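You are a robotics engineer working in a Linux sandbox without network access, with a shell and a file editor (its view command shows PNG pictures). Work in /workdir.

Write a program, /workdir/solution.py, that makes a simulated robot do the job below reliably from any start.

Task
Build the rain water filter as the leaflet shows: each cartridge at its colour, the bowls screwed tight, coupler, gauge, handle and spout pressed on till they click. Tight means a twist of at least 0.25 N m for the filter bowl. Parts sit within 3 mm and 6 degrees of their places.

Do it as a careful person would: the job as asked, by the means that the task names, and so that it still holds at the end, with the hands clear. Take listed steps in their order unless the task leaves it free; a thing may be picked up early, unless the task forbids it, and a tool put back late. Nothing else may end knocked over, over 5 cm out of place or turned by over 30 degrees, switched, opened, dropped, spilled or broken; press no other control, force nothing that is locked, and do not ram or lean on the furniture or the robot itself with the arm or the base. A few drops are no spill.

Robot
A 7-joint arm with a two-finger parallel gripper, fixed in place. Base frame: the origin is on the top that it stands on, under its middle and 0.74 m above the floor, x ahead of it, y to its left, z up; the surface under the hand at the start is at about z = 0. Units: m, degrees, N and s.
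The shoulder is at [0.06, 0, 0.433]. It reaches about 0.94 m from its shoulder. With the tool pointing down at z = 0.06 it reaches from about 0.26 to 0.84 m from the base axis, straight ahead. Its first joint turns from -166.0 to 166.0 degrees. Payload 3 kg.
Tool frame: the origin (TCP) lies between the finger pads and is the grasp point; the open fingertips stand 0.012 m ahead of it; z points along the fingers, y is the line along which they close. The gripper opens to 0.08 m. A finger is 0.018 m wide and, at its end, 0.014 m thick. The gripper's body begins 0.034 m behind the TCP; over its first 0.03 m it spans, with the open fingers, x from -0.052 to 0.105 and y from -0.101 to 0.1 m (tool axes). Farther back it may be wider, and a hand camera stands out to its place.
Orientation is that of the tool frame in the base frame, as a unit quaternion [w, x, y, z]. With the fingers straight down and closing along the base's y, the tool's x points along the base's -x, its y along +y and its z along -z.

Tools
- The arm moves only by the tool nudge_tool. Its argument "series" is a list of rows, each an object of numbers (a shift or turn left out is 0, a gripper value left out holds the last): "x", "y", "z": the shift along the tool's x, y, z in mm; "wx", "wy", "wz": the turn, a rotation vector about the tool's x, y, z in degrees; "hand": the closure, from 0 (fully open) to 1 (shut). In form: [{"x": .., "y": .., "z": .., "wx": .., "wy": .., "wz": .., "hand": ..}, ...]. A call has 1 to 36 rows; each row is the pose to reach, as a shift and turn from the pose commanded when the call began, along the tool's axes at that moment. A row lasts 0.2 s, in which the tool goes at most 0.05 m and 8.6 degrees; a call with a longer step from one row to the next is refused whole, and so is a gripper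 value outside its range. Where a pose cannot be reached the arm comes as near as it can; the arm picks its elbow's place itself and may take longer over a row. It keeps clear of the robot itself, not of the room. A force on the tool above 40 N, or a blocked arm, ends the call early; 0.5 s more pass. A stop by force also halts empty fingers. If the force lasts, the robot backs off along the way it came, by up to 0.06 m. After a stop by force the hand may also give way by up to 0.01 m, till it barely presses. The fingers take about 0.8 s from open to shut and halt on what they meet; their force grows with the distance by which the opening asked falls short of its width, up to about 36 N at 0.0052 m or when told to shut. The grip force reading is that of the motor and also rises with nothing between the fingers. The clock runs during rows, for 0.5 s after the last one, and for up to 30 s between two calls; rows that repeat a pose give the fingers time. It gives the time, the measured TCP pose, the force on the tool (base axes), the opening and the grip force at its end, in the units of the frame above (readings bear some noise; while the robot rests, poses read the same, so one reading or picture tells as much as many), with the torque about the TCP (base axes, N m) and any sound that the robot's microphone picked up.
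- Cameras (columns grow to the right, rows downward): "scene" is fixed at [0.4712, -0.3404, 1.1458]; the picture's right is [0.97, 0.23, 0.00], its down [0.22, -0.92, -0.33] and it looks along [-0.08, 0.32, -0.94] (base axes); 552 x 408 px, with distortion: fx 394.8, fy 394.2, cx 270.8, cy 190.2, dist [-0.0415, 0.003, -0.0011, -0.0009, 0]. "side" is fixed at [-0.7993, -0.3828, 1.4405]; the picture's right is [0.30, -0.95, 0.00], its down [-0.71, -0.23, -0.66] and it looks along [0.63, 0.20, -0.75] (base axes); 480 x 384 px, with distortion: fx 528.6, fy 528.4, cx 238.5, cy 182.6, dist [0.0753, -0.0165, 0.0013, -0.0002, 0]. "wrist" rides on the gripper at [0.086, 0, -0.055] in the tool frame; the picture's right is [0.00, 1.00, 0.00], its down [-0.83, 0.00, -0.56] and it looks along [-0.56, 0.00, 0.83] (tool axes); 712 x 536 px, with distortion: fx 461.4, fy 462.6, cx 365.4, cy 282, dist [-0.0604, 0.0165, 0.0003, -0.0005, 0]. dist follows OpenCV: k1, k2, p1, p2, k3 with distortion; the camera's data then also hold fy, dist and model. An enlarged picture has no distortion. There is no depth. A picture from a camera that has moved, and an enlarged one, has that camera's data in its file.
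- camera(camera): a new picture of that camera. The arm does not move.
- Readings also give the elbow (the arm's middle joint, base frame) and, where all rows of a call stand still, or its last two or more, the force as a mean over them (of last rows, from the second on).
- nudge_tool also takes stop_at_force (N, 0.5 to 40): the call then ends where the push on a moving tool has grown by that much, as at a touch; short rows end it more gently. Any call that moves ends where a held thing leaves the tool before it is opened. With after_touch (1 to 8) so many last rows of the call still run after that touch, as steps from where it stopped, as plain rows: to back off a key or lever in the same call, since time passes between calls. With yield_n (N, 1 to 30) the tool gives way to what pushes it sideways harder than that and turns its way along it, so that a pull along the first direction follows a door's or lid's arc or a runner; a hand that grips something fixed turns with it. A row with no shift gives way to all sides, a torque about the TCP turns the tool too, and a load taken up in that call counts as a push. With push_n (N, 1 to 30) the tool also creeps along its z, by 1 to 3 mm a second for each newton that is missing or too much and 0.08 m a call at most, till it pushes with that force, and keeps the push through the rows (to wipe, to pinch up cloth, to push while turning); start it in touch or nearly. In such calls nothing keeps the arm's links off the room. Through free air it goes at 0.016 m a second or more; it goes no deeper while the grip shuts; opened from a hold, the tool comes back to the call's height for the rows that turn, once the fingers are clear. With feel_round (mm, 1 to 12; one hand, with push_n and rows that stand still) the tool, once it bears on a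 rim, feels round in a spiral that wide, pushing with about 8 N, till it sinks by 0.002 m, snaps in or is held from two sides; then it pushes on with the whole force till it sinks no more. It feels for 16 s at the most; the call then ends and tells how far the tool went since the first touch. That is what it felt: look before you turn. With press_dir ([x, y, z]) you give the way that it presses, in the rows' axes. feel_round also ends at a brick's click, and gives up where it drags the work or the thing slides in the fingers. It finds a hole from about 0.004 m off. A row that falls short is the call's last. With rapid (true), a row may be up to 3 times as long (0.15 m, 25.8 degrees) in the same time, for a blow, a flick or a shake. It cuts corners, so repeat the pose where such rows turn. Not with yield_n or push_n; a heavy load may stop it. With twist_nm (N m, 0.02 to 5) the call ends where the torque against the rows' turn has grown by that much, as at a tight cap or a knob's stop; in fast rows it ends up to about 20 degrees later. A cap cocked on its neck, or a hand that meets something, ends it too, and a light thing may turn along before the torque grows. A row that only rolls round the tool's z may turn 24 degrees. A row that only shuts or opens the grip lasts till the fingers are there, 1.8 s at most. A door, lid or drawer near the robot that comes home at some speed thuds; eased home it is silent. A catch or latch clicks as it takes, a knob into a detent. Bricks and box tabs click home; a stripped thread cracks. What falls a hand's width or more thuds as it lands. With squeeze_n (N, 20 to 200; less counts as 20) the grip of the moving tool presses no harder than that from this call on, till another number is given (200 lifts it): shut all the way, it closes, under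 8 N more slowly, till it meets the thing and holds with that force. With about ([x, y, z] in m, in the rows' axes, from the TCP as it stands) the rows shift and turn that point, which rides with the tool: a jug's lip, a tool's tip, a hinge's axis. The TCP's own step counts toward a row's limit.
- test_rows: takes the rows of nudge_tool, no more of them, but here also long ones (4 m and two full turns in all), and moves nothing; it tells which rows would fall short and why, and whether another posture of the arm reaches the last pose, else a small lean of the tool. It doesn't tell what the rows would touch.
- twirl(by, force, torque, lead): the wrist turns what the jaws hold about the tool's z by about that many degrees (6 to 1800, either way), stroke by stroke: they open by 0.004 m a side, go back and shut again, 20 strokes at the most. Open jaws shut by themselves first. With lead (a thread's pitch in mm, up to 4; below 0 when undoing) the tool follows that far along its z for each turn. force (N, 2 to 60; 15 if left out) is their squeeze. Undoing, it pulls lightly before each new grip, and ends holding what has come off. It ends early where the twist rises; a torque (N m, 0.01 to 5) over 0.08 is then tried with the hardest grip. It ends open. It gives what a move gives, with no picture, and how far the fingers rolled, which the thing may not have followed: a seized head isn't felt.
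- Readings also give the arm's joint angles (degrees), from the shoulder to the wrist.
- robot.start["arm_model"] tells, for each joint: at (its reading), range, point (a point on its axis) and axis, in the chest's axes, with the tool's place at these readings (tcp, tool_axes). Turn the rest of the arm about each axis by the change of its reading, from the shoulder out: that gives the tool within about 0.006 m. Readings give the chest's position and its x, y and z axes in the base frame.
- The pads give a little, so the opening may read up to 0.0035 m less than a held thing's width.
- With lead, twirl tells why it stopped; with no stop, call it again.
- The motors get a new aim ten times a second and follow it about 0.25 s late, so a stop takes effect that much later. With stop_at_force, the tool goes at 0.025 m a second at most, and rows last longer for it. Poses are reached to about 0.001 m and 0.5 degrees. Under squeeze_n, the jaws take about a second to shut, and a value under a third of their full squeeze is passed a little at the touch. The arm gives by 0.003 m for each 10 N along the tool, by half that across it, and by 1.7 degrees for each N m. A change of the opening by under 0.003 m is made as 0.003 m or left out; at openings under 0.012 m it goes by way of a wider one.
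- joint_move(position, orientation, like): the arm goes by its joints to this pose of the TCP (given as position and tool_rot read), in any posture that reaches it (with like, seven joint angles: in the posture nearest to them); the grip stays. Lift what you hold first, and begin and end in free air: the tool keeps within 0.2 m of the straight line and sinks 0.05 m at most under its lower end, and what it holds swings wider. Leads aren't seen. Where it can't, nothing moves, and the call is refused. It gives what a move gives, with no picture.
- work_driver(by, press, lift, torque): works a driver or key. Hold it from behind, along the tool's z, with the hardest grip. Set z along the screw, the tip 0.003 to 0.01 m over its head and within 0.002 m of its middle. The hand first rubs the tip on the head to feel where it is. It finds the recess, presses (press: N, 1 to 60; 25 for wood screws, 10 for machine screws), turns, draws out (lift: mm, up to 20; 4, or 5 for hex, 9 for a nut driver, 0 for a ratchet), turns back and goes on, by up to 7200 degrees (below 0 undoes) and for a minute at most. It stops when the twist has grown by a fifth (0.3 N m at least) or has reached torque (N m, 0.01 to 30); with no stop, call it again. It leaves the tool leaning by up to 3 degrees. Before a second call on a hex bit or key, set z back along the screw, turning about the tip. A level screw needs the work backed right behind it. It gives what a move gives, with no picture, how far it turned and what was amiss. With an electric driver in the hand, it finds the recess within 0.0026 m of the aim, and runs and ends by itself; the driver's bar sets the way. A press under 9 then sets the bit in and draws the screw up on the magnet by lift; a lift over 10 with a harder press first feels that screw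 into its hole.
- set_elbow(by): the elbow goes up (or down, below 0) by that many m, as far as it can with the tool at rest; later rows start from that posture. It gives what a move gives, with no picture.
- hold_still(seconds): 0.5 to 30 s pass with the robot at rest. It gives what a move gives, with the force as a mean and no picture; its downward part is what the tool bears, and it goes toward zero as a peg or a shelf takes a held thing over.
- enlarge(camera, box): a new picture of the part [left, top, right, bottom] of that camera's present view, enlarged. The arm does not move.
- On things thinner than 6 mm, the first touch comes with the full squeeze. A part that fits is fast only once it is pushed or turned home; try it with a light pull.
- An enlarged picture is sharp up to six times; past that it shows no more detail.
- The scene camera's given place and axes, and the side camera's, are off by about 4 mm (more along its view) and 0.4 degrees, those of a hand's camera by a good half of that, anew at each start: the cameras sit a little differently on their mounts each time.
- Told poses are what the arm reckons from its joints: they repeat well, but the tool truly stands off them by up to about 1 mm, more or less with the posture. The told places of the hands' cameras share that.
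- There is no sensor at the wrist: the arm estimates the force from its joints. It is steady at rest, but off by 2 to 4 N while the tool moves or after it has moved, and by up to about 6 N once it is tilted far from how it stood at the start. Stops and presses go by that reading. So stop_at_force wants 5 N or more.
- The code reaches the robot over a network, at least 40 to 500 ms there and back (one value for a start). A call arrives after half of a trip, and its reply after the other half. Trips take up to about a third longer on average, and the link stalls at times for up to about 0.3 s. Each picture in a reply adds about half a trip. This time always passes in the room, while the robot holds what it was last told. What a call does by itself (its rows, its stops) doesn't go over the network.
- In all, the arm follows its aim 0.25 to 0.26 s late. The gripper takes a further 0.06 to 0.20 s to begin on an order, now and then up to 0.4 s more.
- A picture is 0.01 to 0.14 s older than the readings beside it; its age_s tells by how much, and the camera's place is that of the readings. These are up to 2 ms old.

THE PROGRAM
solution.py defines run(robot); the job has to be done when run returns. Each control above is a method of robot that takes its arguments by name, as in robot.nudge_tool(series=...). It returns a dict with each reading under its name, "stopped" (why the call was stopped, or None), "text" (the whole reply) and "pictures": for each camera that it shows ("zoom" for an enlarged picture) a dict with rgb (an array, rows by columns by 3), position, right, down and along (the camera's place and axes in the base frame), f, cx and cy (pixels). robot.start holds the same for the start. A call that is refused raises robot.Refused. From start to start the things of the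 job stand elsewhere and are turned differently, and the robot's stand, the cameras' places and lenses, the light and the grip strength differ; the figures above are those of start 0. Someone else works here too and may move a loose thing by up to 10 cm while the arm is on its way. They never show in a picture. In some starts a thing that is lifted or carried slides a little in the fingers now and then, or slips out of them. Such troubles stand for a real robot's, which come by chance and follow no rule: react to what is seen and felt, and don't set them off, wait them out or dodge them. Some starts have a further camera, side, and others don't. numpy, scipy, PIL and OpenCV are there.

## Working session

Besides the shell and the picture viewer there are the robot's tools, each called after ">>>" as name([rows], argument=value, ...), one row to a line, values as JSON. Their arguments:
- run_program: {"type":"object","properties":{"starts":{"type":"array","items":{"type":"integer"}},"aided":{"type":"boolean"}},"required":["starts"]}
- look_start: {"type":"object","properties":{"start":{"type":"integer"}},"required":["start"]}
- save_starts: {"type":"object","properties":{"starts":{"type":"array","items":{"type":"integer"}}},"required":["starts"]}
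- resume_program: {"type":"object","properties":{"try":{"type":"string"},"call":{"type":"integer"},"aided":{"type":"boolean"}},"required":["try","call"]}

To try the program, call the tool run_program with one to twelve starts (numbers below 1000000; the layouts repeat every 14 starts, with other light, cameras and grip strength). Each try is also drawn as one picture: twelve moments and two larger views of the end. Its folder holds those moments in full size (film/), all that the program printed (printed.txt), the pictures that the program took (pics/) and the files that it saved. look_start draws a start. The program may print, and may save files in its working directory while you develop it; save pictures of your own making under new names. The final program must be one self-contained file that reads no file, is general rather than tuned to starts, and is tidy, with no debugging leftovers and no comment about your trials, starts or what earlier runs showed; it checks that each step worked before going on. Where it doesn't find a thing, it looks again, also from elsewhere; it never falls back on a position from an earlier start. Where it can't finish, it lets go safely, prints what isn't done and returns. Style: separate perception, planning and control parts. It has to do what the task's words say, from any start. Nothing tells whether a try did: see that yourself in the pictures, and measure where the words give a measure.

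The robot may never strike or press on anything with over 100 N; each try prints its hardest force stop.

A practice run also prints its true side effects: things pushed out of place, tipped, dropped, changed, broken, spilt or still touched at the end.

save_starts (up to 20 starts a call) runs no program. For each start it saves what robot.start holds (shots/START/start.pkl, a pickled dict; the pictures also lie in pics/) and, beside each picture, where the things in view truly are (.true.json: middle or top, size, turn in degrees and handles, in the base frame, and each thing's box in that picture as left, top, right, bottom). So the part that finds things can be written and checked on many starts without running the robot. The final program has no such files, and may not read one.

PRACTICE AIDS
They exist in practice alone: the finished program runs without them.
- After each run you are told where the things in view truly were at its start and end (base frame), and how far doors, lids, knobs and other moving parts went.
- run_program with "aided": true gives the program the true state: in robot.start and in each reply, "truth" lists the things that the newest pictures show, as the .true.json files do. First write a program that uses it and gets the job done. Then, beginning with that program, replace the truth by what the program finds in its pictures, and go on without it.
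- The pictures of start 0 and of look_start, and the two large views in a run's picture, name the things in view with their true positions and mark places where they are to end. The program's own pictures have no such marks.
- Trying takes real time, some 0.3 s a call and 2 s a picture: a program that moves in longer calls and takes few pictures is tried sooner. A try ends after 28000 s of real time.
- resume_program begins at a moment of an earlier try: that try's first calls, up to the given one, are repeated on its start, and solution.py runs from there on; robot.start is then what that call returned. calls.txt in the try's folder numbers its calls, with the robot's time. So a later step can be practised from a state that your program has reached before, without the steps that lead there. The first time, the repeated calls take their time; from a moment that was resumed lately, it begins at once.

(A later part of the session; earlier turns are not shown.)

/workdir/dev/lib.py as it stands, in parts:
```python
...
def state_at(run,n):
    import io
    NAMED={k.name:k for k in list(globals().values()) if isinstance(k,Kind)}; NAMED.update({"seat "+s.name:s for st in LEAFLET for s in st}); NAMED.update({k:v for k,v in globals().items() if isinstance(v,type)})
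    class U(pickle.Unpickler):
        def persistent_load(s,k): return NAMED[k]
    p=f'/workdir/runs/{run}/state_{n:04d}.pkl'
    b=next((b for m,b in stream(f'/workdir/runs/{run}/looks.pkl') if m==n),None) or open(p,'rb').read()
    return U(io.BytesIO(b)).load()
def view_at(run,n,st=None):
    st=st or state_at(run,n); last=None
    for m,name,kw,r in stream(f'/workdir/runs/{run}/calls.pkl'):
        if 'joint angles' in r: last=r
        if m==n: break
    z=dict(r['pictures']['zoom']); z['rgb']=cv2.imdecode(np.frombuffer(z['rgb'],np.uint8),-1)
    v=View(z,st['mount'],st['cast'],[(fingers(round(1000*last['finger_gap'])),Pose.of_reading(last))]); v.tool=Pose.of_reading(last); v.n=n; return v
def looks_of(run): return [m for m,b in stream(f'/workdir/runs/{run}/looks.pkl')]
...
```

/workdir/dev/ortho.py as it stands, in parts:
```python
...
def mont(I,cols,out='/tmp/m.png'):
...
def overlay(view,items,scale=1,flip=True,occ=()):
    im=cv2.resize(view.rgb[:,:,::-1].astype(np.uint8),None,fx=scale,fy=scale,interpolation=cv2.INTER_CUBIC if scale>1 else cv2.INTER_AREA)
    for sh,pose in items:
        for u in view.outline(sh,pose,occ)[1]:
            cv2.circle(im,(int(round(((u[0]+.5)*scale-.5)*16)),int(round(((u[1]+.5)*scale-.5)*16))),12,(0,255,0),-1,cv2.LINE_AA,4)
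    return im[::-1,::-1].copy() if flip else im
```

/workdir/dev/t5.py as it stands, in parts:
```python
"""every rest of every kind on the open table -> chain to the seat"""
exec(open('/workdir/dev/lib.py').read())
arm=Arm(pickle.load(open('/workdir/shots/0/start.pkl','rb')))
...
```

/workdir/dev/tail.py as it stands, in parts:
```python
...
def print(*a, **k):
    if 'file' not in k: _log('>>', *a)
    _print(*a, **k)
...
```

```bash
cd /workdir && awk '$1>=430 && $1<=560' runs/038_start68/log.txt | cut -c1-190 | head -90; cat src/g_scene.py
```

```text
 434  796 correction manifold [-0.22  0.13  0.29] [-0.03  0.1  -0.  ]
 434  796 height_at plug 1.8
 434  796 ===== bowl 3 [759 MB]
 438  801 enter cost 0.3 tilt 16 w 59 pitch 75 p [569. 496.  31.] q [ 49.  48.  -2.  89. -21.  43. -85.]
 439  803 find_again bowl [661.7 435.5  29.9] d [-0.8  0.6 -0.1] tilt 90
 441  806 find_again bowl [661.5 435.3  30.1] d [-0.2 -0.2  0.2] tilt 90
 443  809 shut gap 57.6 force 38.3
 448  817 enter cost 1.9 tilt 75 w 59 pitch 75 p [314.   5. 164.] q [ -38.    4.   18.  142.   24.  106. -165.]
 449  819 fit_held bowl 0.48 d [-53.2   0.6  -6.7] [-0.1 -5.3  0.3]
 449  819 correction manifold [0. 0. 0.] [0. 0. 0.]
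 449  819 >> bowl 3: it has shifted in the fingers
 450  821 ===== bowl 3 [759 MB]
 452  822 enter cost 2.1 tilt 70 w 59 pitch 70 p [315.   5. 111.] q [ -14.    8.   -6.  144.   25.   95. -169.]
 453  825 fit_held bowl 0.44 d [-10.1   0.1   0.5] [-0.1 -6.1  0.3]
 453  825 correction manifold [0. 0. 0.] [0. 0. 0.]
 454  827 nudge_tool STOP stopped in row 4: the force on the tool changed by as much as was aske None F [0.4, 1.0, 0.5] p [0.3133, 0.0056, 0.2695]
 454  827 >> bowl 3: something is in the way
 455  828 ===== bowl 3 [759 MB]
 460  834 enter cost 3.0 tilt 64 w 59 pitch 64 p [314.   5. 103.] q [-102.   36.   79.  142.    0.   87. -141.]
 461  837 fit_held bowl 0.46 d [-9.2 -0.  -4. ] [ 0.  -6.  -0.1]
 461  837 correction manifold [0. 0. 0.] [0. 0. 0.]
 462  839 nudge_tool STOP stopped in row 7: the force on the tool changed by as much as was aske None F [1.3, 0.1, 1.0] p [0.3188, 0.001, 0.2704]
 462  839 >> bowl 3: something is in the way
 463  841 nudge_tool STOP stopped in row 3: the force on the tool changed by as much as was aske None F [0.0, 0.7, 1.7] p [0.3139, 0.0063, 0.2685]
 464  842 ===== bowl 3 [759 MB]
 469  850 enter cost 0.4 tilt 32 w 59 pitch 58 p [382. 354.  28.] q [ 48.  34.  -2. 110.   4.  68.   3.]
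 470  852 fit_held bowl 0.26 d [39.2 -4.8 10.6] [ 1.2 10.  -2.7]
 472  860 fit_held bowl 0.26 d [41.3 -0.6  3.4] [ 0.2 13.4 -0.5]
 474  864 nudge_tool STOP stopped in row 12: the force on the tool changed by as much as was ask None F [-0.9, 0.1, -0.2] p [0.381, 0.354, 0.0346]
 474  864 >> bowl 3: the place for it is taken
 475  868 ===== bowl 3 [759 MB]
 493  919 find_parts missing ['bowl', 'handle', 'spout', 'strainer']
 508  974 find_parts missing ['bowl', 'handle', 'spout', 'strainer']
 515 1013 find_parts missing ['bowl', 'handle', 'spout', 'strainer']
 518 1040 find_parts missing ['bowl', 'gauge', 'handle', 'spout', 'strainer']
 527 1076 study spout [367. -98.  26.] doubt True shade 0.00
 527 1078 find_parts missing ['bowl', 'coupler', 'gauge', 'handle', 'strainer']
 531 1087 find_again spout None
 533 1095 study gauge [ 153. -200.   44.] doubt True shade 0.00
 533 1101 find_parts missing ['bowl', 'coupler', 'handle', 'spout', 'strainer']
 536 1110 refused joint_move it found no way there; nothing moved
 545 1122 study handle [  91. -244.   41.] doubt True shade 0.00
 545 1126 study gauge [ 151. -178.   44.] doubt True shade 0.00
 545 1132 find_parts missing ['bowl', 'coupler', 'spout', 'strainer']
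 551 1146 refused joint_move it found no way there; nothing moved
 556 1150 refused joint_move it found no way there; nothing moved
 559 1153 refused joint_move it found no way there; nothing moved
def brightness(view, points):
    """The log brightness of those points that a view shows."""
    rows, columns, _ = view.cells(view.project(points[view.visible(points)]))
    return np.log(view.rgb[rows, columns].mean(-1) + 8.0)


def dial_turned(view, pose, screens=()):
    """The gauge's pose, turned about its axis so that the coloured arcs of its dial lie as a view shows them."""
    def features(tints):
        slope = ndimage.gaussian_filter1d(tints, 4, axis=-2, order=1, mode="wrap")
        return np.concatenate([tints - tints.mean(-2, keepdims=True), 30 * slope], -1) * (1, 2, 1, 2)

    drawn = np.zeros((360, 2))
    for start, end, tint in DIAL_ARCS:
        drawn[np.arange(start, end)] = tint
    ring = np.array([DIAL_RADIUS * heading(angle + 0.5) + DIAL_HEIGHT * Z for angle in range(360)])
    shown = ndimage.minimum_filter1d(view.visible(pose(ring), screens), 15, mode="wrap")
    if shown.mean() < 0.5 or unit(view.pose.p - pose.p) @ pose.axis < 0.25:
        return pose
    shifts = np.array([(x, y, 0) for x, y in itertools.product(steps(-0.0015, 0.0015, 0.0005), repeat=2)])
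    pixels = view.project(pose(ring + shifts[:, None])).astype(np.float32)
    seen = features(cv2.remap(view.tints(), pixels, None, cv2.INTER_LINEAR)) * shown[:, None]
    turned = np.array([np.roll(features(drawn), angle, 0) * shown[:, None] for angle in range(360)])
    seen, turned = seen.reshape(len(shifts), -1), unit(turned.reshape(360, -1))
    likeness = unit(seen) @ turned.T
    merit = likeness * np.linalg.norm(seen, axis=1, keepdims=True)
    best = np.unravel_index(merit.argmax(), merit.shape)
    return pose @ Pose(R=turn(Z, best[1])) if likeness[best] > 0.55 else pose


def fit_held(view, part, tool):
    """Where a part sits in the fingers: it may have slid along the pads, most of all lengthwise, and turned between them."""
    def fit_about(pose, slide, swing, tries):
        return EdgeFitter([view], shape, pose, doubt((slide, 0.0005, slide), (twist, swing, twist)), tool).run(tries)

    def evidence(fit):
        """The edges that are met, less those that are not. Edges across the part tell the most about a slide."""
        sighting = Sighting(view, shape, fit.pose, (), 0.0003)
        across = np.minimum(np.abs(unit(sighting.slope) @ fit.pose.axis) / 0.4, 1) ** 2
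        return (1 + 1.5 * across) @ (sighting.trust(0.0) - 0.35), len(across)

    shape, twist = part.kind.shape, 0.7 if part.kind.round else 2.5
    low, high = shape.bounds[:, 2] - part.pose.inverse()(tool.p)[2]
    fits = [fit_about(part.pose, 0.0015, 2.0, 500), fit_about(part.pose, 0.006, 10.0, 4000)]
    fits += [fit_about(part.pose.ahead(-slid), 0.002, 3.0, 500)
             for slid in steps(-0.048, 0.048, 0.006) if low - 0.004 < slid < high + 0.008 and abs(slid) > 0.004]
    sums, counts = np.array([evidence(fit) for fit in fits]).T
    merits = sums / (counts.max() + 6) + 0.4 * np.array([fit.support for fit in fits])
    fit = fit_about(fits[merits.argmax()].pose, 0.003, 5.0, 1500) if merits.max() > merits[0] + 0.055 else fits[0]
    return Fit(dial_turned(view, fit.pose), fit.support) if part.kind is GAUGE else fit


class Scene:
    """What is known of the table and of the things on it."""

    FURNITURE = {MANIFOLD: DECK, HOLDER: HOLDER_TOP, RACK: 0.01, BOARD: 0.002}
    PLAIN_TO_SEE, SURE, LIKELY = 0.62, 0.5, 0.38  # shares of edges that are met

    def __init__(self):
        self.things, self.table = [Thing(STAND, Pose(), fixed=True)], None
        self.lost_at, self.mishaps = [], 0  # where parts have been lost, and how many in all
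        self.sockets = {}  # for a kind of part, its hole in the block of fittings
        self.random = np.random.default_rng(0)

    def of(self, kind):
        return [thing for thing in self.things if thing.kind is kind]

    @property
    def manifold(self):
        return self.of(MANIFOLD)[0]

    def missing(self):
        return [kind for kind, count in PARTS.items() if len(self.of(kind)) < count]

    def lose(self, part, place):
        self.things.remove(part)
        self.lost_at.append(place)
        self.mishaps += 1

    def with_things(self, more):
        scene = copy.copy(self)
        scene.things = self.things + more
        return scene

    def covers(self, views, but=()):
        return [Cover(view, [thing for thing in self.things if thing not in but], self.table) for view in views]

    def screens(self, point, but=()):
        """The bodies that may hide something at a point."""
        return [thing.body for thing in self.things if thing not in but
                and np.linalg.norm(thing.centre - point) < thing.kind.shape.size + 0.15]

    def on_table(self, points, slack):
        """Which points lie over the table, clear of its edge and near enough to matter."""
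        local = (points - self.table.mean(0)) @ unit(self.table[[1, 3]] - self.table[0]).T
        return (np.abs(local) < TABLE_TOP[2, :2] - 0.01 + slack).all(1) & (np.hypot(*points.T[:2]) < 1.1)

    def level(self, points):
        """The height of the top that things at these points would rest on."""
        heights = np.zeros(len(points))
        for kind, top in ((RACK, RACK_TOP), (HOLDER, HOLDER_TOP), (MANIFOLD, DECK)):
            for thing in self.of(kind):
                heights[(np.abs(thing.pose.inverse()(points)) < kind.shape.bounds[1])[:, :2].all(1)] = top
        return heights

    def holes(self, kind):
        """The upright poses that the block of fittings and the manifold offer a part."""
        places = [holder.pose @ Pose((HOLDER_PITCH * x, HOLDER_PITCH * y, HOLDER_TOP - kind.stem))
                  for holder in self.of(HOLDER) for x, y in itertools.product((-1, 0, 1), repeat=2)]
        places += [(self.manifold.pose @ seat.pose).shifted(Z * height) for step in LEAFLET for seat in step
                   for height in steps(0, seat.depth, 0.009) if seat.kind is kind and self.manifold.fixed and self.mishaps]
        return [place @ Pose(R=turn(Z, yaw)) for place in places for yaw in range(0, 1 if kind.round else 360, 15)]

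    def find_furniture(self, views):
        """Finds the table and the big things, and brings the views into line with them."""
        if self.table is None:
            self.table = Plan(self.covers(views), 0.0).table_corners()
        self.things = [thing for thing in self.things if thing.fixed or thing.kind in PARTS]
        for kind, height in self.FURNITURE.items():
            if not self.of(kind):
                score, pose = Plan(self.covers(views), height).match(kind)
                spread = doubt(np.array([0.025, 0.025, 0]) * kind.shape.size, (0, 0, 2))
                fit = max((EdgeFitter(views, kind.shape, pose @ Pose(R=turn(Z, yaw)), spread).run(800)
                           for yaw in (0, 180)), key=lambda fit: fit.support)
                if score > 0.3 and fit.support > 0.25:
                    self.things.append(Thing(kind, fit.pose))
        fit_mount(views, [thing for thing in self.things if thing.kind in self.FURNITURE], doubt(0, (0.01, 0.2, 0.2)))
        return all(map(self.of, self.FURNITURE))

    def candidates(self, views, kind, allowed, known=(), keep=12, leaning=False):
        """Fits of a kind that the views suggest, the best first. Known things are those that are looked for anew."""
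        seeds = self.holes(kind) + [thing.pose for thing in known]
        seeds = [pose for pose in seeds if allowed(pose(kind.shape.centre)[None], 0.0)[0]]
        search = PaintSearch(kind, self.covers(views, known), self.random)
        found = search.run(kind.rests, allowed, self.level, seeds, keep)
        poses = [pose for score, pose in found if score > 0.25]
        for centre in [pose(kind.shape.centre) for pose in poses if kind is PLUG]:
            if all(pose.axis[2] < 0.99 or np.linalg.norm(pose(kind.shape.centre) - centre) > 0.01 for pose in poses):
                poses.append(search.polish(Pose([*centre[:2], *self.level(centre[None])]))[1])
        fits = [self.fit_resting(views, kind, pose, known) for pose in poses]
        if leaning and all(fit.support < self.PLAIN_TO_SEE for fit in fits):
            found = found[:3] + search.run(kind.leanings, allowed, self.level, [], 5, 6000)[:3]
            fits += [self.fit_leaning(views, kind, pose, known)
                     for pose in [thing.pose for thing in known] + [pose for score, pose in found if score > 0.15]]
        return sorted((fit for fit in fits if fit.support > self.LIKELY), key=lambda fit: -(
            fit.support + 0.5 * search.score(fit.pose)[0] + 0.1 * (fit.pose.axis[2] > 0.99 or kind.leans(fit.pose))))

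    def settled(self, kind, pose):
        """A pose, brought to rest on the top beneath it or in a hole of that, if it nearly does."""
        over = pose(kind.shape.points(kind.shape.size / 20))[:, 2].min() - self.level(pose(kind.shape.centre)[None])[0]
        over = min(over, over + kind.stem, key=abs)
        return pose.shifted(-Z * over) if abs(over) < 0.004 else pose

    def fit_resting(self, views, kind, pose, known=(), tries=200):
        """A fit near a pose. One that is a rest of the part stays so."""
        if kind.leans(pose):
            spread = doubt(0.002, 3)
        else:
            pose = self.settled(kind, pose)
            spread = doubt((0.002, 0.002, 0.0003), (0.5, 0.5, 4) if abs(pose.axis[2]) < 0.99 else (0, 0, 4 * (not kind.round)))
        return EdgeFitter(views, kind.shape, pose, spread, screens=self.screens(pose.p, known)).run(tries)

    def fit_leaning(self, views, kind, pose, known=()):
        """A fit, about a pose, of a part that may lean on something. Its freedom counts against it."""
        frame = Pose(pose(kind.shape.centre), axes_about(pose(kind.shape.centre) - views[-1].pose.p))
        spread = doubt((0.0025, 0.0025, 0.008), 12)
        fit = EdgeFitter(views, kind.shape, pose, spread, frame, self.screens(pose.p, known)).run(6000)
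        sunk = fit.pose(kind.shape.points(kind.shape.size / 20))[:, 2].min() < -0.004
        return Fit(fit.pose, fit.support - 0.12 if kind.leans(fit.pose) and not sunk else 0.0)

    def overlaps(self, kind, pose, but=()):
        points = pose(kind.shape.points(kind.shape.size / 6))
        return any((shape.distance(other.inverse()(points)) < -0.003).mean() > 0.03 or
                   (shape is kind.shape and np.linalg.norm(other(shape.centre) - pose(shape.centre)) < 0.02)
                   for shape, other in self.screens(pose.p, but) if shape is not HOLDER.shape)

    def find_parts(self, views):
        """Adds the missing parts that the views show: first the plain cases, then the doubtful ones."""
        for least, leaning in ((self.SURE, False), (self.SURE, False), (self.LIKELY, False), (self.SURE, True)):
            for kind in self.missing():
                for fit in self.candidates(views, kind, self.on_table, leaning=leaning):
                    if kind in self.missing() and fit.support > least and not self.overlaps(kind, fit.pose):
                        part = Thing(kind, fit.pose)
                        part.doubtful = (fit.support < self.SURE + 0.05 or kind is CARTRIDGE or leaning
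                                         or sum(self.shows(view, part) for view in views) < 2)
                        self.things.append(part)
                        self.study(views, part)

    def note_socket(self, part):
        """Remembers the hole in which the gauge or the spout stands: they do not stand well anywhere else."""
        if part.kind in (GAUGE, SPOUT) and part.pose.axis[2] > 0.99 and part.pose.p[2] < HOLDER_TOP - 0.008:
            if self.level(part.pose.p[None])[0] == HOLDER_TOP:
                self.sockets[part.kind] = Pose(part.pose.p)

    def study(self, views, thing):
        """Notes what a part's shape does not tell: a cartridge's shade, and how the gauge's dial is turned."""
        self.note_socket(thing)
        if thing.kind is CARTRIDGE:
            thing.shade = self.shade(views, thing)
        if thing.kind is GAUGE:
            for view in sorted(views, key=lambda view: -view.pixel_size(thing.centre)):
                thing.pose = dial_turned(view, thing.pose, self.screens(thing.centre, [thing]))

    def shows(self, view, thing):
        """Whether most of a thing would be in a view."""
        points = thing.pose(thing.kind.shape.points(thing.kind.shape.size / 4))
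        return view.visible(points, self.screens(thing.centre, [thing])).mean() > 0.5

    def in_sight(self, camera, thing):
        """Whether a thing lies near the middle of the picture of a camera at a pose."""
        return angle_between(camera.axis, thing.centre - camera.p) < 24

    def find_again(self, views, part, thorough):
        """The pose of a part near where it was, or None. A thorough look also tries other ways for it to lie."""
        kind, centre = part.kind, part.centre
        fit = self.fit_resting(views, kind, part.pose, [part])
        if thorough or fit.support < self.SURE:
            fits = [other for other in self.candidates(views, kind, lambda points, slack: np.linalg.norm(
                points - centre, axis=1) < 0.03 + slack, [part], 6, True) if not self.overlaps(kind, other.pose, [part])]
            if fits and fits[0].support > fit.support + (0.2 if fit.support > self.PLAIN_TO_SEE else 0.05):
                fit = fits[0]
        if fit.support < self.LIKELY:
            return None
        if kind is GAUGE:
            pose = Pose(fit.pose.p, turn_onto(part.pose.axis, fit.pose.axis) @ part.pose.R)
            return dial_turned(views[-1], pose, self.screens(centre, [part]))
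        return kind.nearest(fit.pose, part.pose) if kind.round else fit.pose

    def confirm(self, view, part):
        """Keeps or drops a doubtful part by a near view of its place."""
        if self.shows(view, part):
            pose, part.doubtful = self.find_again([view], part, True), False
            if pose is None:
                self.things.remove(part)
            else:
                part.pose = pose
                self.study([view], part)

    def refresh(self, views):
        """Drops the loose parts that the views show to be gone, and adds those that they show anew."""
        for thing in [thing for thing in self.things if thing.kind in PARTS and not thing.fixed]:
            showing = [view for view in views if self.shows(view, thing)]
            if showing and self.fit_resting(showing, thing.kind, thing.pose, [thing]).support < 0.3:
                self.things.remove(thing)
        self.find_parts(views)

    def calibrate(self, near, far):
        """The camera's mount, from near views of the furniture; all views and the furniture are set right with it."""
        mount, furniture = Pose(), [thing for thing in self.things if thing.kind in self.FURNITURE]
        for view in near + far:
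            view.adjust(mount, view.cast)
        self.manifold.pose = EdgeFitter(near, *self.manifold.body, doubt((0.004, 0.004, 0), (0, 0, 0.7))).run().pose
        mount = fit_mount(near, [self.manifold], doubt(0.003, 0.4))
        for view in near + far:
            view.adjust(mount, view.cast)
        for thing in furniture:
            if thing is not self.manifold:
                thing.pose = EdgeFitter(near + far, *thing.body, doubt((0.004, 0.004, 0), (0, 0, 1.5))).run().pose
        self.manifold.fixed = True
        return mount

    def correction(self, views, thing, point, held=None):
        """The small move that takes a fixed thing, about a point, to where near views show it."""
        spread = doubt((0.001, 0.001, 0.0005), 0.15 if thing.kind is MANIFOLD else (0.7, 0.7, 0))
        screens = [other.body for other in self.things if other not in (thing, held) and other.fixed and other.kind in PARTS]
        fit = EdgeFitter(views, *thing.body, spread, Pose(point), screens).run(400)
        return fit.pose @ thing.pose.inverse() if fit.support > 0.25 else Pose()

    def height_at(self, view, part, place, depth):
        """How far above its place a view shows a part to sit, or None if it is not there."""
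        place = self.correction([view], self.manifold, place.p) @ place
        screens = [(shape, pose.shifted(-0.0015 * Z)) for shape, pose in self.screens(place.p, [part])]
        spread = doubt((0.0005, 0.0005, 0.002), (1.0, 1.0, 0 if part.kind.round else 3))
        fits = [EdgeFitter([view], part.kind.shape, place.shifted(Z * height), spread, screens=screens, least_seen=0.25).run(300)
                for height in steps(0, depth, 0.006)]
        heights = [float((fit.pose(part.kind.shape.centre) - place(part.kind.shape.centre))[2]) for fit in fits]
        support, height = max(((fit.support, height) for fit, height in zip(fits, heights)),
                              key=lambda pair: pair[0] - 4 * abs(pair[1]))
        return height if support > self.LIKELY else None

    def shade(self, views, thing):
        """How bright the side of a cartridge is, against the table about it."""
        points, normals, _ = thing.kind.shape.surface(0.004)
        side = normals[:, :2] @ np.ones(2) != 0
        side &= (points * normals).sum(1) > 0.015
        points, normals = thing.pose(points[side]), normals[side] @ thing.pose.R.T
        shades = []
        for view in views:
            own = brightness(view, points[(unit(view.pose.p - points) * normals).sum(1) > 0.15])
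            table = np.log(view.rgb[view.paints[TABLE] > 150].mean(-1) + 8.0)
            if len(own) and len(table):
                shades += list(own - np.median(table))
        return np.median(shades) if shades else 0.0

    def label_shades(self, views):
        """How bright the colour label at each boss is, against the deck beside it."""
        patch = np.array([(x, y, DECK) for x in steps(-0.016, 0.016, 0.004) for y in (-0.002, 0.0, 0.002)])
        shades = []
        for x in BOSS_X:
            pairs = [[brightness(view, self.manifold.pose(patch + (x + shift, LABEL_Y, 0))) for shift in (0, 0.047)]
                     for view in views]
            shades.append(np.median([np.median(label) - np.median(deck) for label, deck in pairs if len(label) and len(deck)]))
        return shades
```

```bash
cd /workdir && cat > /tmp/a.py <<'E'
exec(open('dev/lib.py').read())
run='038_start68'
L=looks_of(run); print([n for n in L if 436<n<500])
ims=[]
for n in (441,449,453,461,470,472):
    st=state_at(run,n); v=view_at(run,n,st); h=st['held']
    im=overlay(v,[h.body] if h else [],1,False); im=cv2.resize(im,(534,402))[::-1,::-1].copy(); cv2.putText(im,str(n),(3,14),0,.5,(0,255,255),1); ims.append(im)
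mont(ims,3)
E
python /tmp/a.py; cat src/c_kit.py | sed -n 1,209p
```

```text
[439, 441, 449, 453, 461, 470, 472, 480, 483, 485, 487, 489, 491, 493, 495, 497, 499]
# ======================================================================================
# The kit and the robot, as shapes (mm)
# ======================================================================================

def cylinder(radius, bottom, top, paint=PLAIN, at=(0, 0, 0)):
    return Lathe([(0, bottom), (radius, bottom), (radius, top), (0, top)], paint, at)


def tube(inner, outer, bottom, top, paint=PLAIN, at=(0, 0, 0), smooth=()):
    return Lathe([(inner, bottom), (outer, bottom), (outer, top), (inner, top)], paint, at, smooth)


def at_mm(place):
    return (1000 * place[0], 1000 * place[1], 0)


class Kind:
    """A sort of thing: its shape and the ways in which it can rest on a level top.

    A rest is a turn about x and then about y, the usual one first; the leanings are poses that need a prop.
    Let go in a tipping pose, it falls into a more upright rest. The symmetry tells in how many turns about z
    the thing is the same. The stem is the length by which it sinks into a hole.
    """

    def __init__(self, name, shape, paint, rests=((0, 0),), symmetry=24, stem=0.0, reversible=False, tipping=()):
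        self.name, self.shape, self.paint, self.stem, self.reversible = name, shape, paint, stem, reversible
        self.twins = [Pose(R=turn(Z, 360 * k / symmetry)) for k in range(symmetry)]
        self.round = all(isinstance(solid, Lathe) for solid in shape.solids)
        self.rests, self.tipping = ([self.on_level(turn(Y, about_y) @ turn(X, about_x)) for about_x, about_y in turns]
                                    for turns in (rests, tipping))
        self.leanings = [self.on_level(turn(Y, tilt) @ turn(Z, spin)) for tilt in range(15, 90 if reversible else 180, 15)
                         for spin in range(0, 360 // symmetry, 30)]

    def on_level(self, R):
        """The pose with a certain turn in which the thing's lowest point is at no height."""
        return Pose(-Z * (self.shape.points(self.shape.size / 20) @ R[2]).min(), R)

    def leans(self, pose):
        """Whether a pose is none of the rests, nor upright."""
        if self.round:
            return all(abs(angle_between(pose.axis * way, Z) - angle_between(rest.axis, Z)) > 2.0
                       for rest in self.rests for way in (1, -1)[:1 + self.reversible])
        return all(angle_between((pose @ twin).R[2], up) > 2.0 for twin in self.twins for up in [Z] + [rest.R[2] for rest in self.rests])

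    def alike(self, pose):
        """The poses in which the thing is as good as at a given one."""
        return [pose @ twin for twin in self.twins]

    def nearest(self, pose, other):
        """The pose that is as good as a given one and turned the least from another."""
        if self.reversible and pose.axis @ other.axis < 0:
            pose = pose @ Pose().turned(turn(X, 180), self.shape.centre)
        if len(self.twins) > 4:
            return Pose(pose.p, turn_onto(other.axis, pose.axis) @ other.R)
        return min(self.alike(pose), key=lambda twin: twin.gap_to(other)[1])


class Thing:
    """Something on the table, where it was last seen. A part that is built in is fixed."""

    def __init__(self, kind, pose, fixed=False):
        self.kind, self.pose, self.fixed = kind, pose, fixed
        self.shade = 0.0  # how bright it is, which tells the cartridges apart
        self.doubtful, self.seen_from = False, []  # whether it wants a look from near by, and whence it has had one

    @property
    def centre(self):
        return self.pose(self.kind.shape.centre)

    @property
    def body(self):
        return self.kind.shape, self.pose


# The manifold's x runs to its inlet, its y to the side with the colour labels.
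DECK, BOSS_TOP, SPIGOT_TOP = 0.040, 0.058, 0.076
BOSS_X = (0.095, 0.0, -0.095)
INLET, GAUGE_PORT = (0.180, -0.028), (0.180, 0.028)
TAP_STEM, SPOUT_PORT = (-0.168, -0.030), (-0.182, 0.026)
LABEL_Y = 0.0435
DIAL_HEIGHT, DIAL_RADIUS = 0.038, 0.0132
DIAL_ARCS = ((-45, 9, (0.8, -0.35)), (9, 61, (0.8, 0.25)), (61, 225, (-0.15, 0.35)))  # from, to, tint
THREAD_PITCH = 0.003
TIGHT = 0.75  # N m: the twist that a bowl must have, and as much again as its reading may be off

BOSSES = [Lathe([(0, 40), (24, 40), (24, 56), (23, 58), (7.4, 58), (7.4, 72), (5.8, 76), (0, 76)],
                at=at_mm((x, 0)), smooth=(1, 2)) for x in BOSS_X]
LABELS = [Block((1000 * x - 22, 37, 39.9), (1000 * x + 22, 50, 40.1)) for x in BOSS_X]
INLET_PIPE = Lathe([(6.5, 50), (10.55, 50), (10.55, 68.7), (9.4, 72), (6.5, 72)], BRASS, at_mm(INLET), (0, 2))
GAUGE_SOCKET = tube(5.5, 11, 40, 58, BLUE, at_mm(GAUGE_PORT), (0,))
SPOUT_SOCKET = tube(6.5, 12, 40, 62, BLUE, at_mm(SPOUT_PORT), (0,))
BLADE = Block((-172.5, -32.5, 51), (-163.5, -27.5, 64), BRASS, 0.7)
MANIFOLD = Kind("manifold", Shape(
    *BOSSES, *LABELS, INLET_PIPE, GAUGE_SOCKET, SPOUT_SOCKET, BLADE,
    unseen=[Block((-220, -55, 0), (220, 55, 39.7), rounding=4), Block((-242, -11, 0), (242, 11, 7)),
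            cylinder(15, 40, 50, BRASS, at_mm(INLET)), cylinder(11, 40, 52, BRASS, at_mm(TAP_STEM))]),
    PLAIN, symmetry=1)

# A part's origin is the middle of its foot, its z its axis as it is built in.
SEAL = Kind("seal", Shape(tube(25.1, 29.7, 0, 4.5, RED)), RED, [(0, 0), (0, 90)], reversible=True, tipping=[(0, 60), (0, 72)])
CARTRIDGE = Kind("cartridge", Shape(tube(9, 18.8, 0, 90)), PLAIN, [(0, 0), (0, 90)], reversible=True)
PLUG = Kind("plug", Shape(
    Lathe([(0, 0), (6.5, 0), (8, 2), (8, 10), (17.5, 10), (17.5, 13), (7, 14), (7, 27), (6, 28), (0, 28)],
          BLUE, smooth=(2, 3))), BLUE, [(0, 0), (0, 41), (0, 127), (0, 180)], stem=0.010, tipping=[(0, 60)])
STRAINER = Kind("strainer", Shape(
    Lathe([(0, 0), (5, 0), (6, 2), (6, 10), (9.8, 10), (9.8, 12), (6.15, 12), (6.15, 26), (3.9, 28), (0, 28)],
          smooth=(2, 3))), PLAIN, [(0, 0), (0, 65), (0, 104)], stem=0.010)
BOWL = Kind("bowl", Shape(
    tube(24.6, 29.3, 0, 17, BLUE, smooth=(3,)),
    Lathe([(24.6, 17), (28.2, 17), (28.2, 125), (22, 130), (0, 130), (0, 126), (24.6, 124)], GLASS,
          smooth=(0, 1, 3, 6))), GLASS, [(0, 0), (0, 90), (0, 180)])
COUPLER = Kind("coupler", Shape(
    Lathe([(11, 0), (15.9, 0), (15.9, 19), (14.7, 21), (14.7, 47), (7.45, 51), (6.2, 57), (7.45, 57), (6.2, 65),
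           (7.45, 65), (5.8, 73), (0, 73), (0, 42), (11, 42)], GREEN, smooth=(0, 2, 3, 6, 8, 13))),
    GREEN, [(0, 0), (0, 90)])
GAUGE = Kind("gauge", Shape(
    Lathe([(0, 23), (20, 23), (20, 38), (17.7, 38), (0, 38)]),
    Lathe([(0, 0), (5, 0), (5, 16), (9, 16), (9, 23), (0, 23)], BRASS)),
    PLAIN, [(0, 57), (0, 90), (0, 180), (0, 0)], symmetry=1, stem=0.016)
HANDLE = Kind("handle", Shape(
    Block((-23, -4.2, 16), (23, 4.2, 32), BLUE, 2.5), Block((-9.7, -7.8, 0), (9.7, 7.8, 16.2), BLUE, 0.7)),
    BLUE, [(0, 0), (103, 0), (180, 0), (0, 51)], symmetry=2, tipping=[(15, 0)])
NECK = [(0, 0, 44), (0, 0, 125), (0.8, 0, 132), (4, 0, 139.5), (11, 0, 147), (20, 0, 151.3), (30, 0, 152.3),
        (40, 0, 151.3), (49, 0, 147), (56, 0, 139.5), (59.2, 0, 132), (60, 0, 125), (60, 0, 117)]
SPOUT = Kind("spout", Shape(
    Lathe([(0, 0), (6, 0), (6, 18), (11, 18), (11, 42), (4.8, 46), (0, 46)]),
    *[Rod(start, end, 4.8) for start, end in zip(NECK, NECK[1:])]),
    PLAIN, [(93.5, 0), (-93.5, 0)], symmetry=1, stem=0.018)

PARTS = {BOWL: 3, SEAL: 3, COUPLER: 1, PLUG: 3, CARTRIDGE: 3, GAUGE: 1, HANDLE: 1, SPOUT: 1, STRAINER: 1}
# Where the fingers may pinch a part: the ends of the line between the pads, the width there,
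# the turns about z of the closing direction (0 is along y), and a cost.
GRIPS = {
    CARTRIDGE: [((0, 0, 60), (0, 0, 90), 37.6, [0], 0.0), ((0, 0, 25), (0, 0, 60), 37.6, [0], 0.4)],
    PLUG: [((0, 0, 15), (0, 0, 28), 14, [0], 0.0), ((0, 0, 10), (0, 0, 13), 35, [0], 1.5)],
    STRAINER: [((0, 0, 13), (0, 0, 26), 12.3, [0], 0.0), ((0, 0, 10), (0, 0, 12), 19.6, [0], 2.5)],
    BOWL: [((0, 0, 97), (0, 0, 125), 58.6, [0], 0.0), ((0, 0, 50), (0, 0, 85), 58.6, [0], 0.0),
           ((0, 0, 2), (0, 0, 20), 58.6, [0], 0.5)],
    COUPLER: [((0, 0, 28), (0, 0, 47), 29.4, [0], 0.0), ((0, 0, 2), (0, 0, 19), 31.8, [0], 1.5),
              ((0, 0, 56), (0, 0, 72), 14.9, [0], 2.0)],
    GAUGE: [((0, 0, 24), (0, 0, 38), 40, range(0, 360, 15), 0.0), ((0, 0, 1), (0, 0, 16), 10, range(0, 360, 30), 1.5)],
    HANDLE: [((x, 0, 18), (x, 0, 32), 8.4, [0], abs(x) / 10) for x in (0, -7, 7, -14, 14)]
    + [((0, 0, 18), (0, 0, 32), 46, [90], 0.5), ((0, 0, 1), (0, 0, 15), 19.4, [90], 1.5)],
    SPOUT: [((0, 0, 120), (4, 0, 139.5), 9.6, [0, 180], 0.3), ((0, 0, 60), (0, 0, 110), 9.6, range(0, 360, 30), 0.2),
            ((0, 0, 22), (0, 0, 42), 22, range(0, 360, 30), 0.0)]}

# The furniture of the job: the table, the block of fittings, the seals' rack and the leaflet's board.
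TABLE_TOP = np.array([(-1, -1, 0), (1, -1, 0), (1, 1, 0), (-1, 1, 0)]) * (0.725, 0.435, 0)
HOLDER_TOP, HOLDER_PITCH = 0.025, 0.062
HOLDER = Kind("block of fittings", Shape(Block((-93, -93, 0), (93, 93, 25), WOOD)), WOOD, symmetry=4)
RACK_TOP = 0.016
RACK = Kind("rack", Shape(Block((-140, -29, 0), (140, 29, 7), WOOD), Block((-141, -8, 7), (141, 8, 16), WOOD)),
            WOOD, symmetry=2)
BOARD = Kind("leaflet", Shape(
    Leaning(Block((-210, -2, 0), (210, 0, 300)), Pose((0, 0.097, 0.001), turn(X, 30))),
    unseen=[Block((-210, -97, 0), (210, 95, 2)), Leaning(Block((-128, -12, 0), (128, 0, 262)), Pose((0, -0.075, 0), turn(X, -5)))]),
    PLAIN, symmetry=1)

# The robot's stand in the base frame, its hand in the tool's frame, and balls round its links.
STAND = Kind("stand", Shape(
    Block((-190, -134, 0), (146, 215, 100)), cylinder(45, 100, 120, at=(-160, 165, 0)),
    Block((-95, -95, 100), (60, 95, 200)), cylinder(62, 100, 500, at=(60, 0, 0)),
    Lathe([(0, 100), (85, 100), (75, 130), (62, 240), (0, 240)], at=(60, 0, 0))), PLAIN, symmetry=1)
POLE = np.array([-0.16, 0.165])
FOOT, FOOT_RADIUS = np.array([0.06, 0.0, 0.16]), 0.1  # the ball about the arm's foot that nothing may enter
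JAW_RANGE, FINGER_TIP = 0.08, 0.012
HAND = Shape(Block((-21, -102, -112), (21, 102, -34)), Block((-52, -17, -85), (-21, 17, -48)),
             Block((77, -15, -82), (110, 15, -50)), Rod((25, 0, -95), (85, 0, -72), 12),
             cylinder(44, -170, -108), Block((-28, -88, -150), (28, 0, -112)))
CAMERA = Pose((0.0856, 0.0, -0.0536), np.column_stack([Y, unit([-0.827, 0, -0.562]), unit([-0.562, 0, 0.827])]))
ARM_BALLS = [  # link, middle, radius
    (2, (0, 0, -80), 60), (2, (80, 40, 0), 65), (3, (0, 0, 40), 65), (3, (-80, 80, 0), 62),
    (4, (0, 0, -220), 60), (4, (0, 50, -170), 50), (4, (0, 80, -120), 36), (4, (0, 85, -70), 36),
    (4, (0, 70, 0), 58), (5, (0, 0, 0), 56), (5, (85, 30, 0), 54), (5, (85, -10, 0), 52)]
WRIST_BALLS = slice(5, None)
SELF_MARGIN = 0.012  # the arm keeps at least this far from itself


@functools.cache
def fingers(gap_mm):
    """The two fingers at an opening, in the tool's frame."""
    return Shape(*[Block((-width, side * (gap_mm / 2 + inner), back), (width, side * (gap_mm / 2 + outer), front))
                   for side in (-1, 1) for width, inner, outer, back, front
                   in ((9, 0, 15, -6, 12), (11, 8, 19, -14, -6), (12, 10, 25, -34, -14))])


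class Seat:
    """Where a part goes, in the manifold's frame.

    Heights are in mm: that of its foot when it is home, when it meets the seat's mouth, and when it is let go.
    The pushes (N) are tried in turn to set it.
    """

    def __init__(self, name, kind, place, home, mouth, let_go=None, pushes=(30.0, 36.0), clicks=False, yaw=0.0):
        self.name, self.kind, self.pushes, self.clicks = name, kind, pushes, clicks
        self.pose = Pose((*place, home / 1000), turn(Z, yaw))
        self.depth, self.proud = (mouth - home) / 1000, ((let_go or home) - home) / 1000


def on_bosses(kind, *heights, **more):
    return [Seat(f"{kind.name} {number}", kind, (x, 0), *heights, **more) for number, x in enumerate(BOSS_X, 1)]


SEAL_SEATS, CARTRIDGE_SEATS = on_bosses(SEAL, 40, 58, 58), on_bosses(CARTRIDGE, 58, 76, pushes=(12.0, 30.0))
PLUG_SEATS, BOWL_SEATS = on_bosses(PLUG, 138, 148), on_bosses(BOWL, 45, 58, 52, pushes=(8.0,))
STRAINER_SEAT = Seat("strainer", STRAINER, INLET, 62, 72)
LEAFLET = [SEAL_SEATS, CARTRIDGE_SEATS, PLUG_SEATS, BOWL_SEATS, [STRAINER_SEAT],
           [Seat("coupler", COUPLER, INLET, 50, 74, clicks=True), Seat("gauge", GAUGE, GAUGE_PORT, 42, 58, clicks=True, yaw=180)],
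           [Seat("spout", SPOUT, SPOUT_PORT, 44, 62, clicks=True, yaw=90), Seat("handle", HANDLE, TAP_STEM, 52, 64, clicks=True)]]
```

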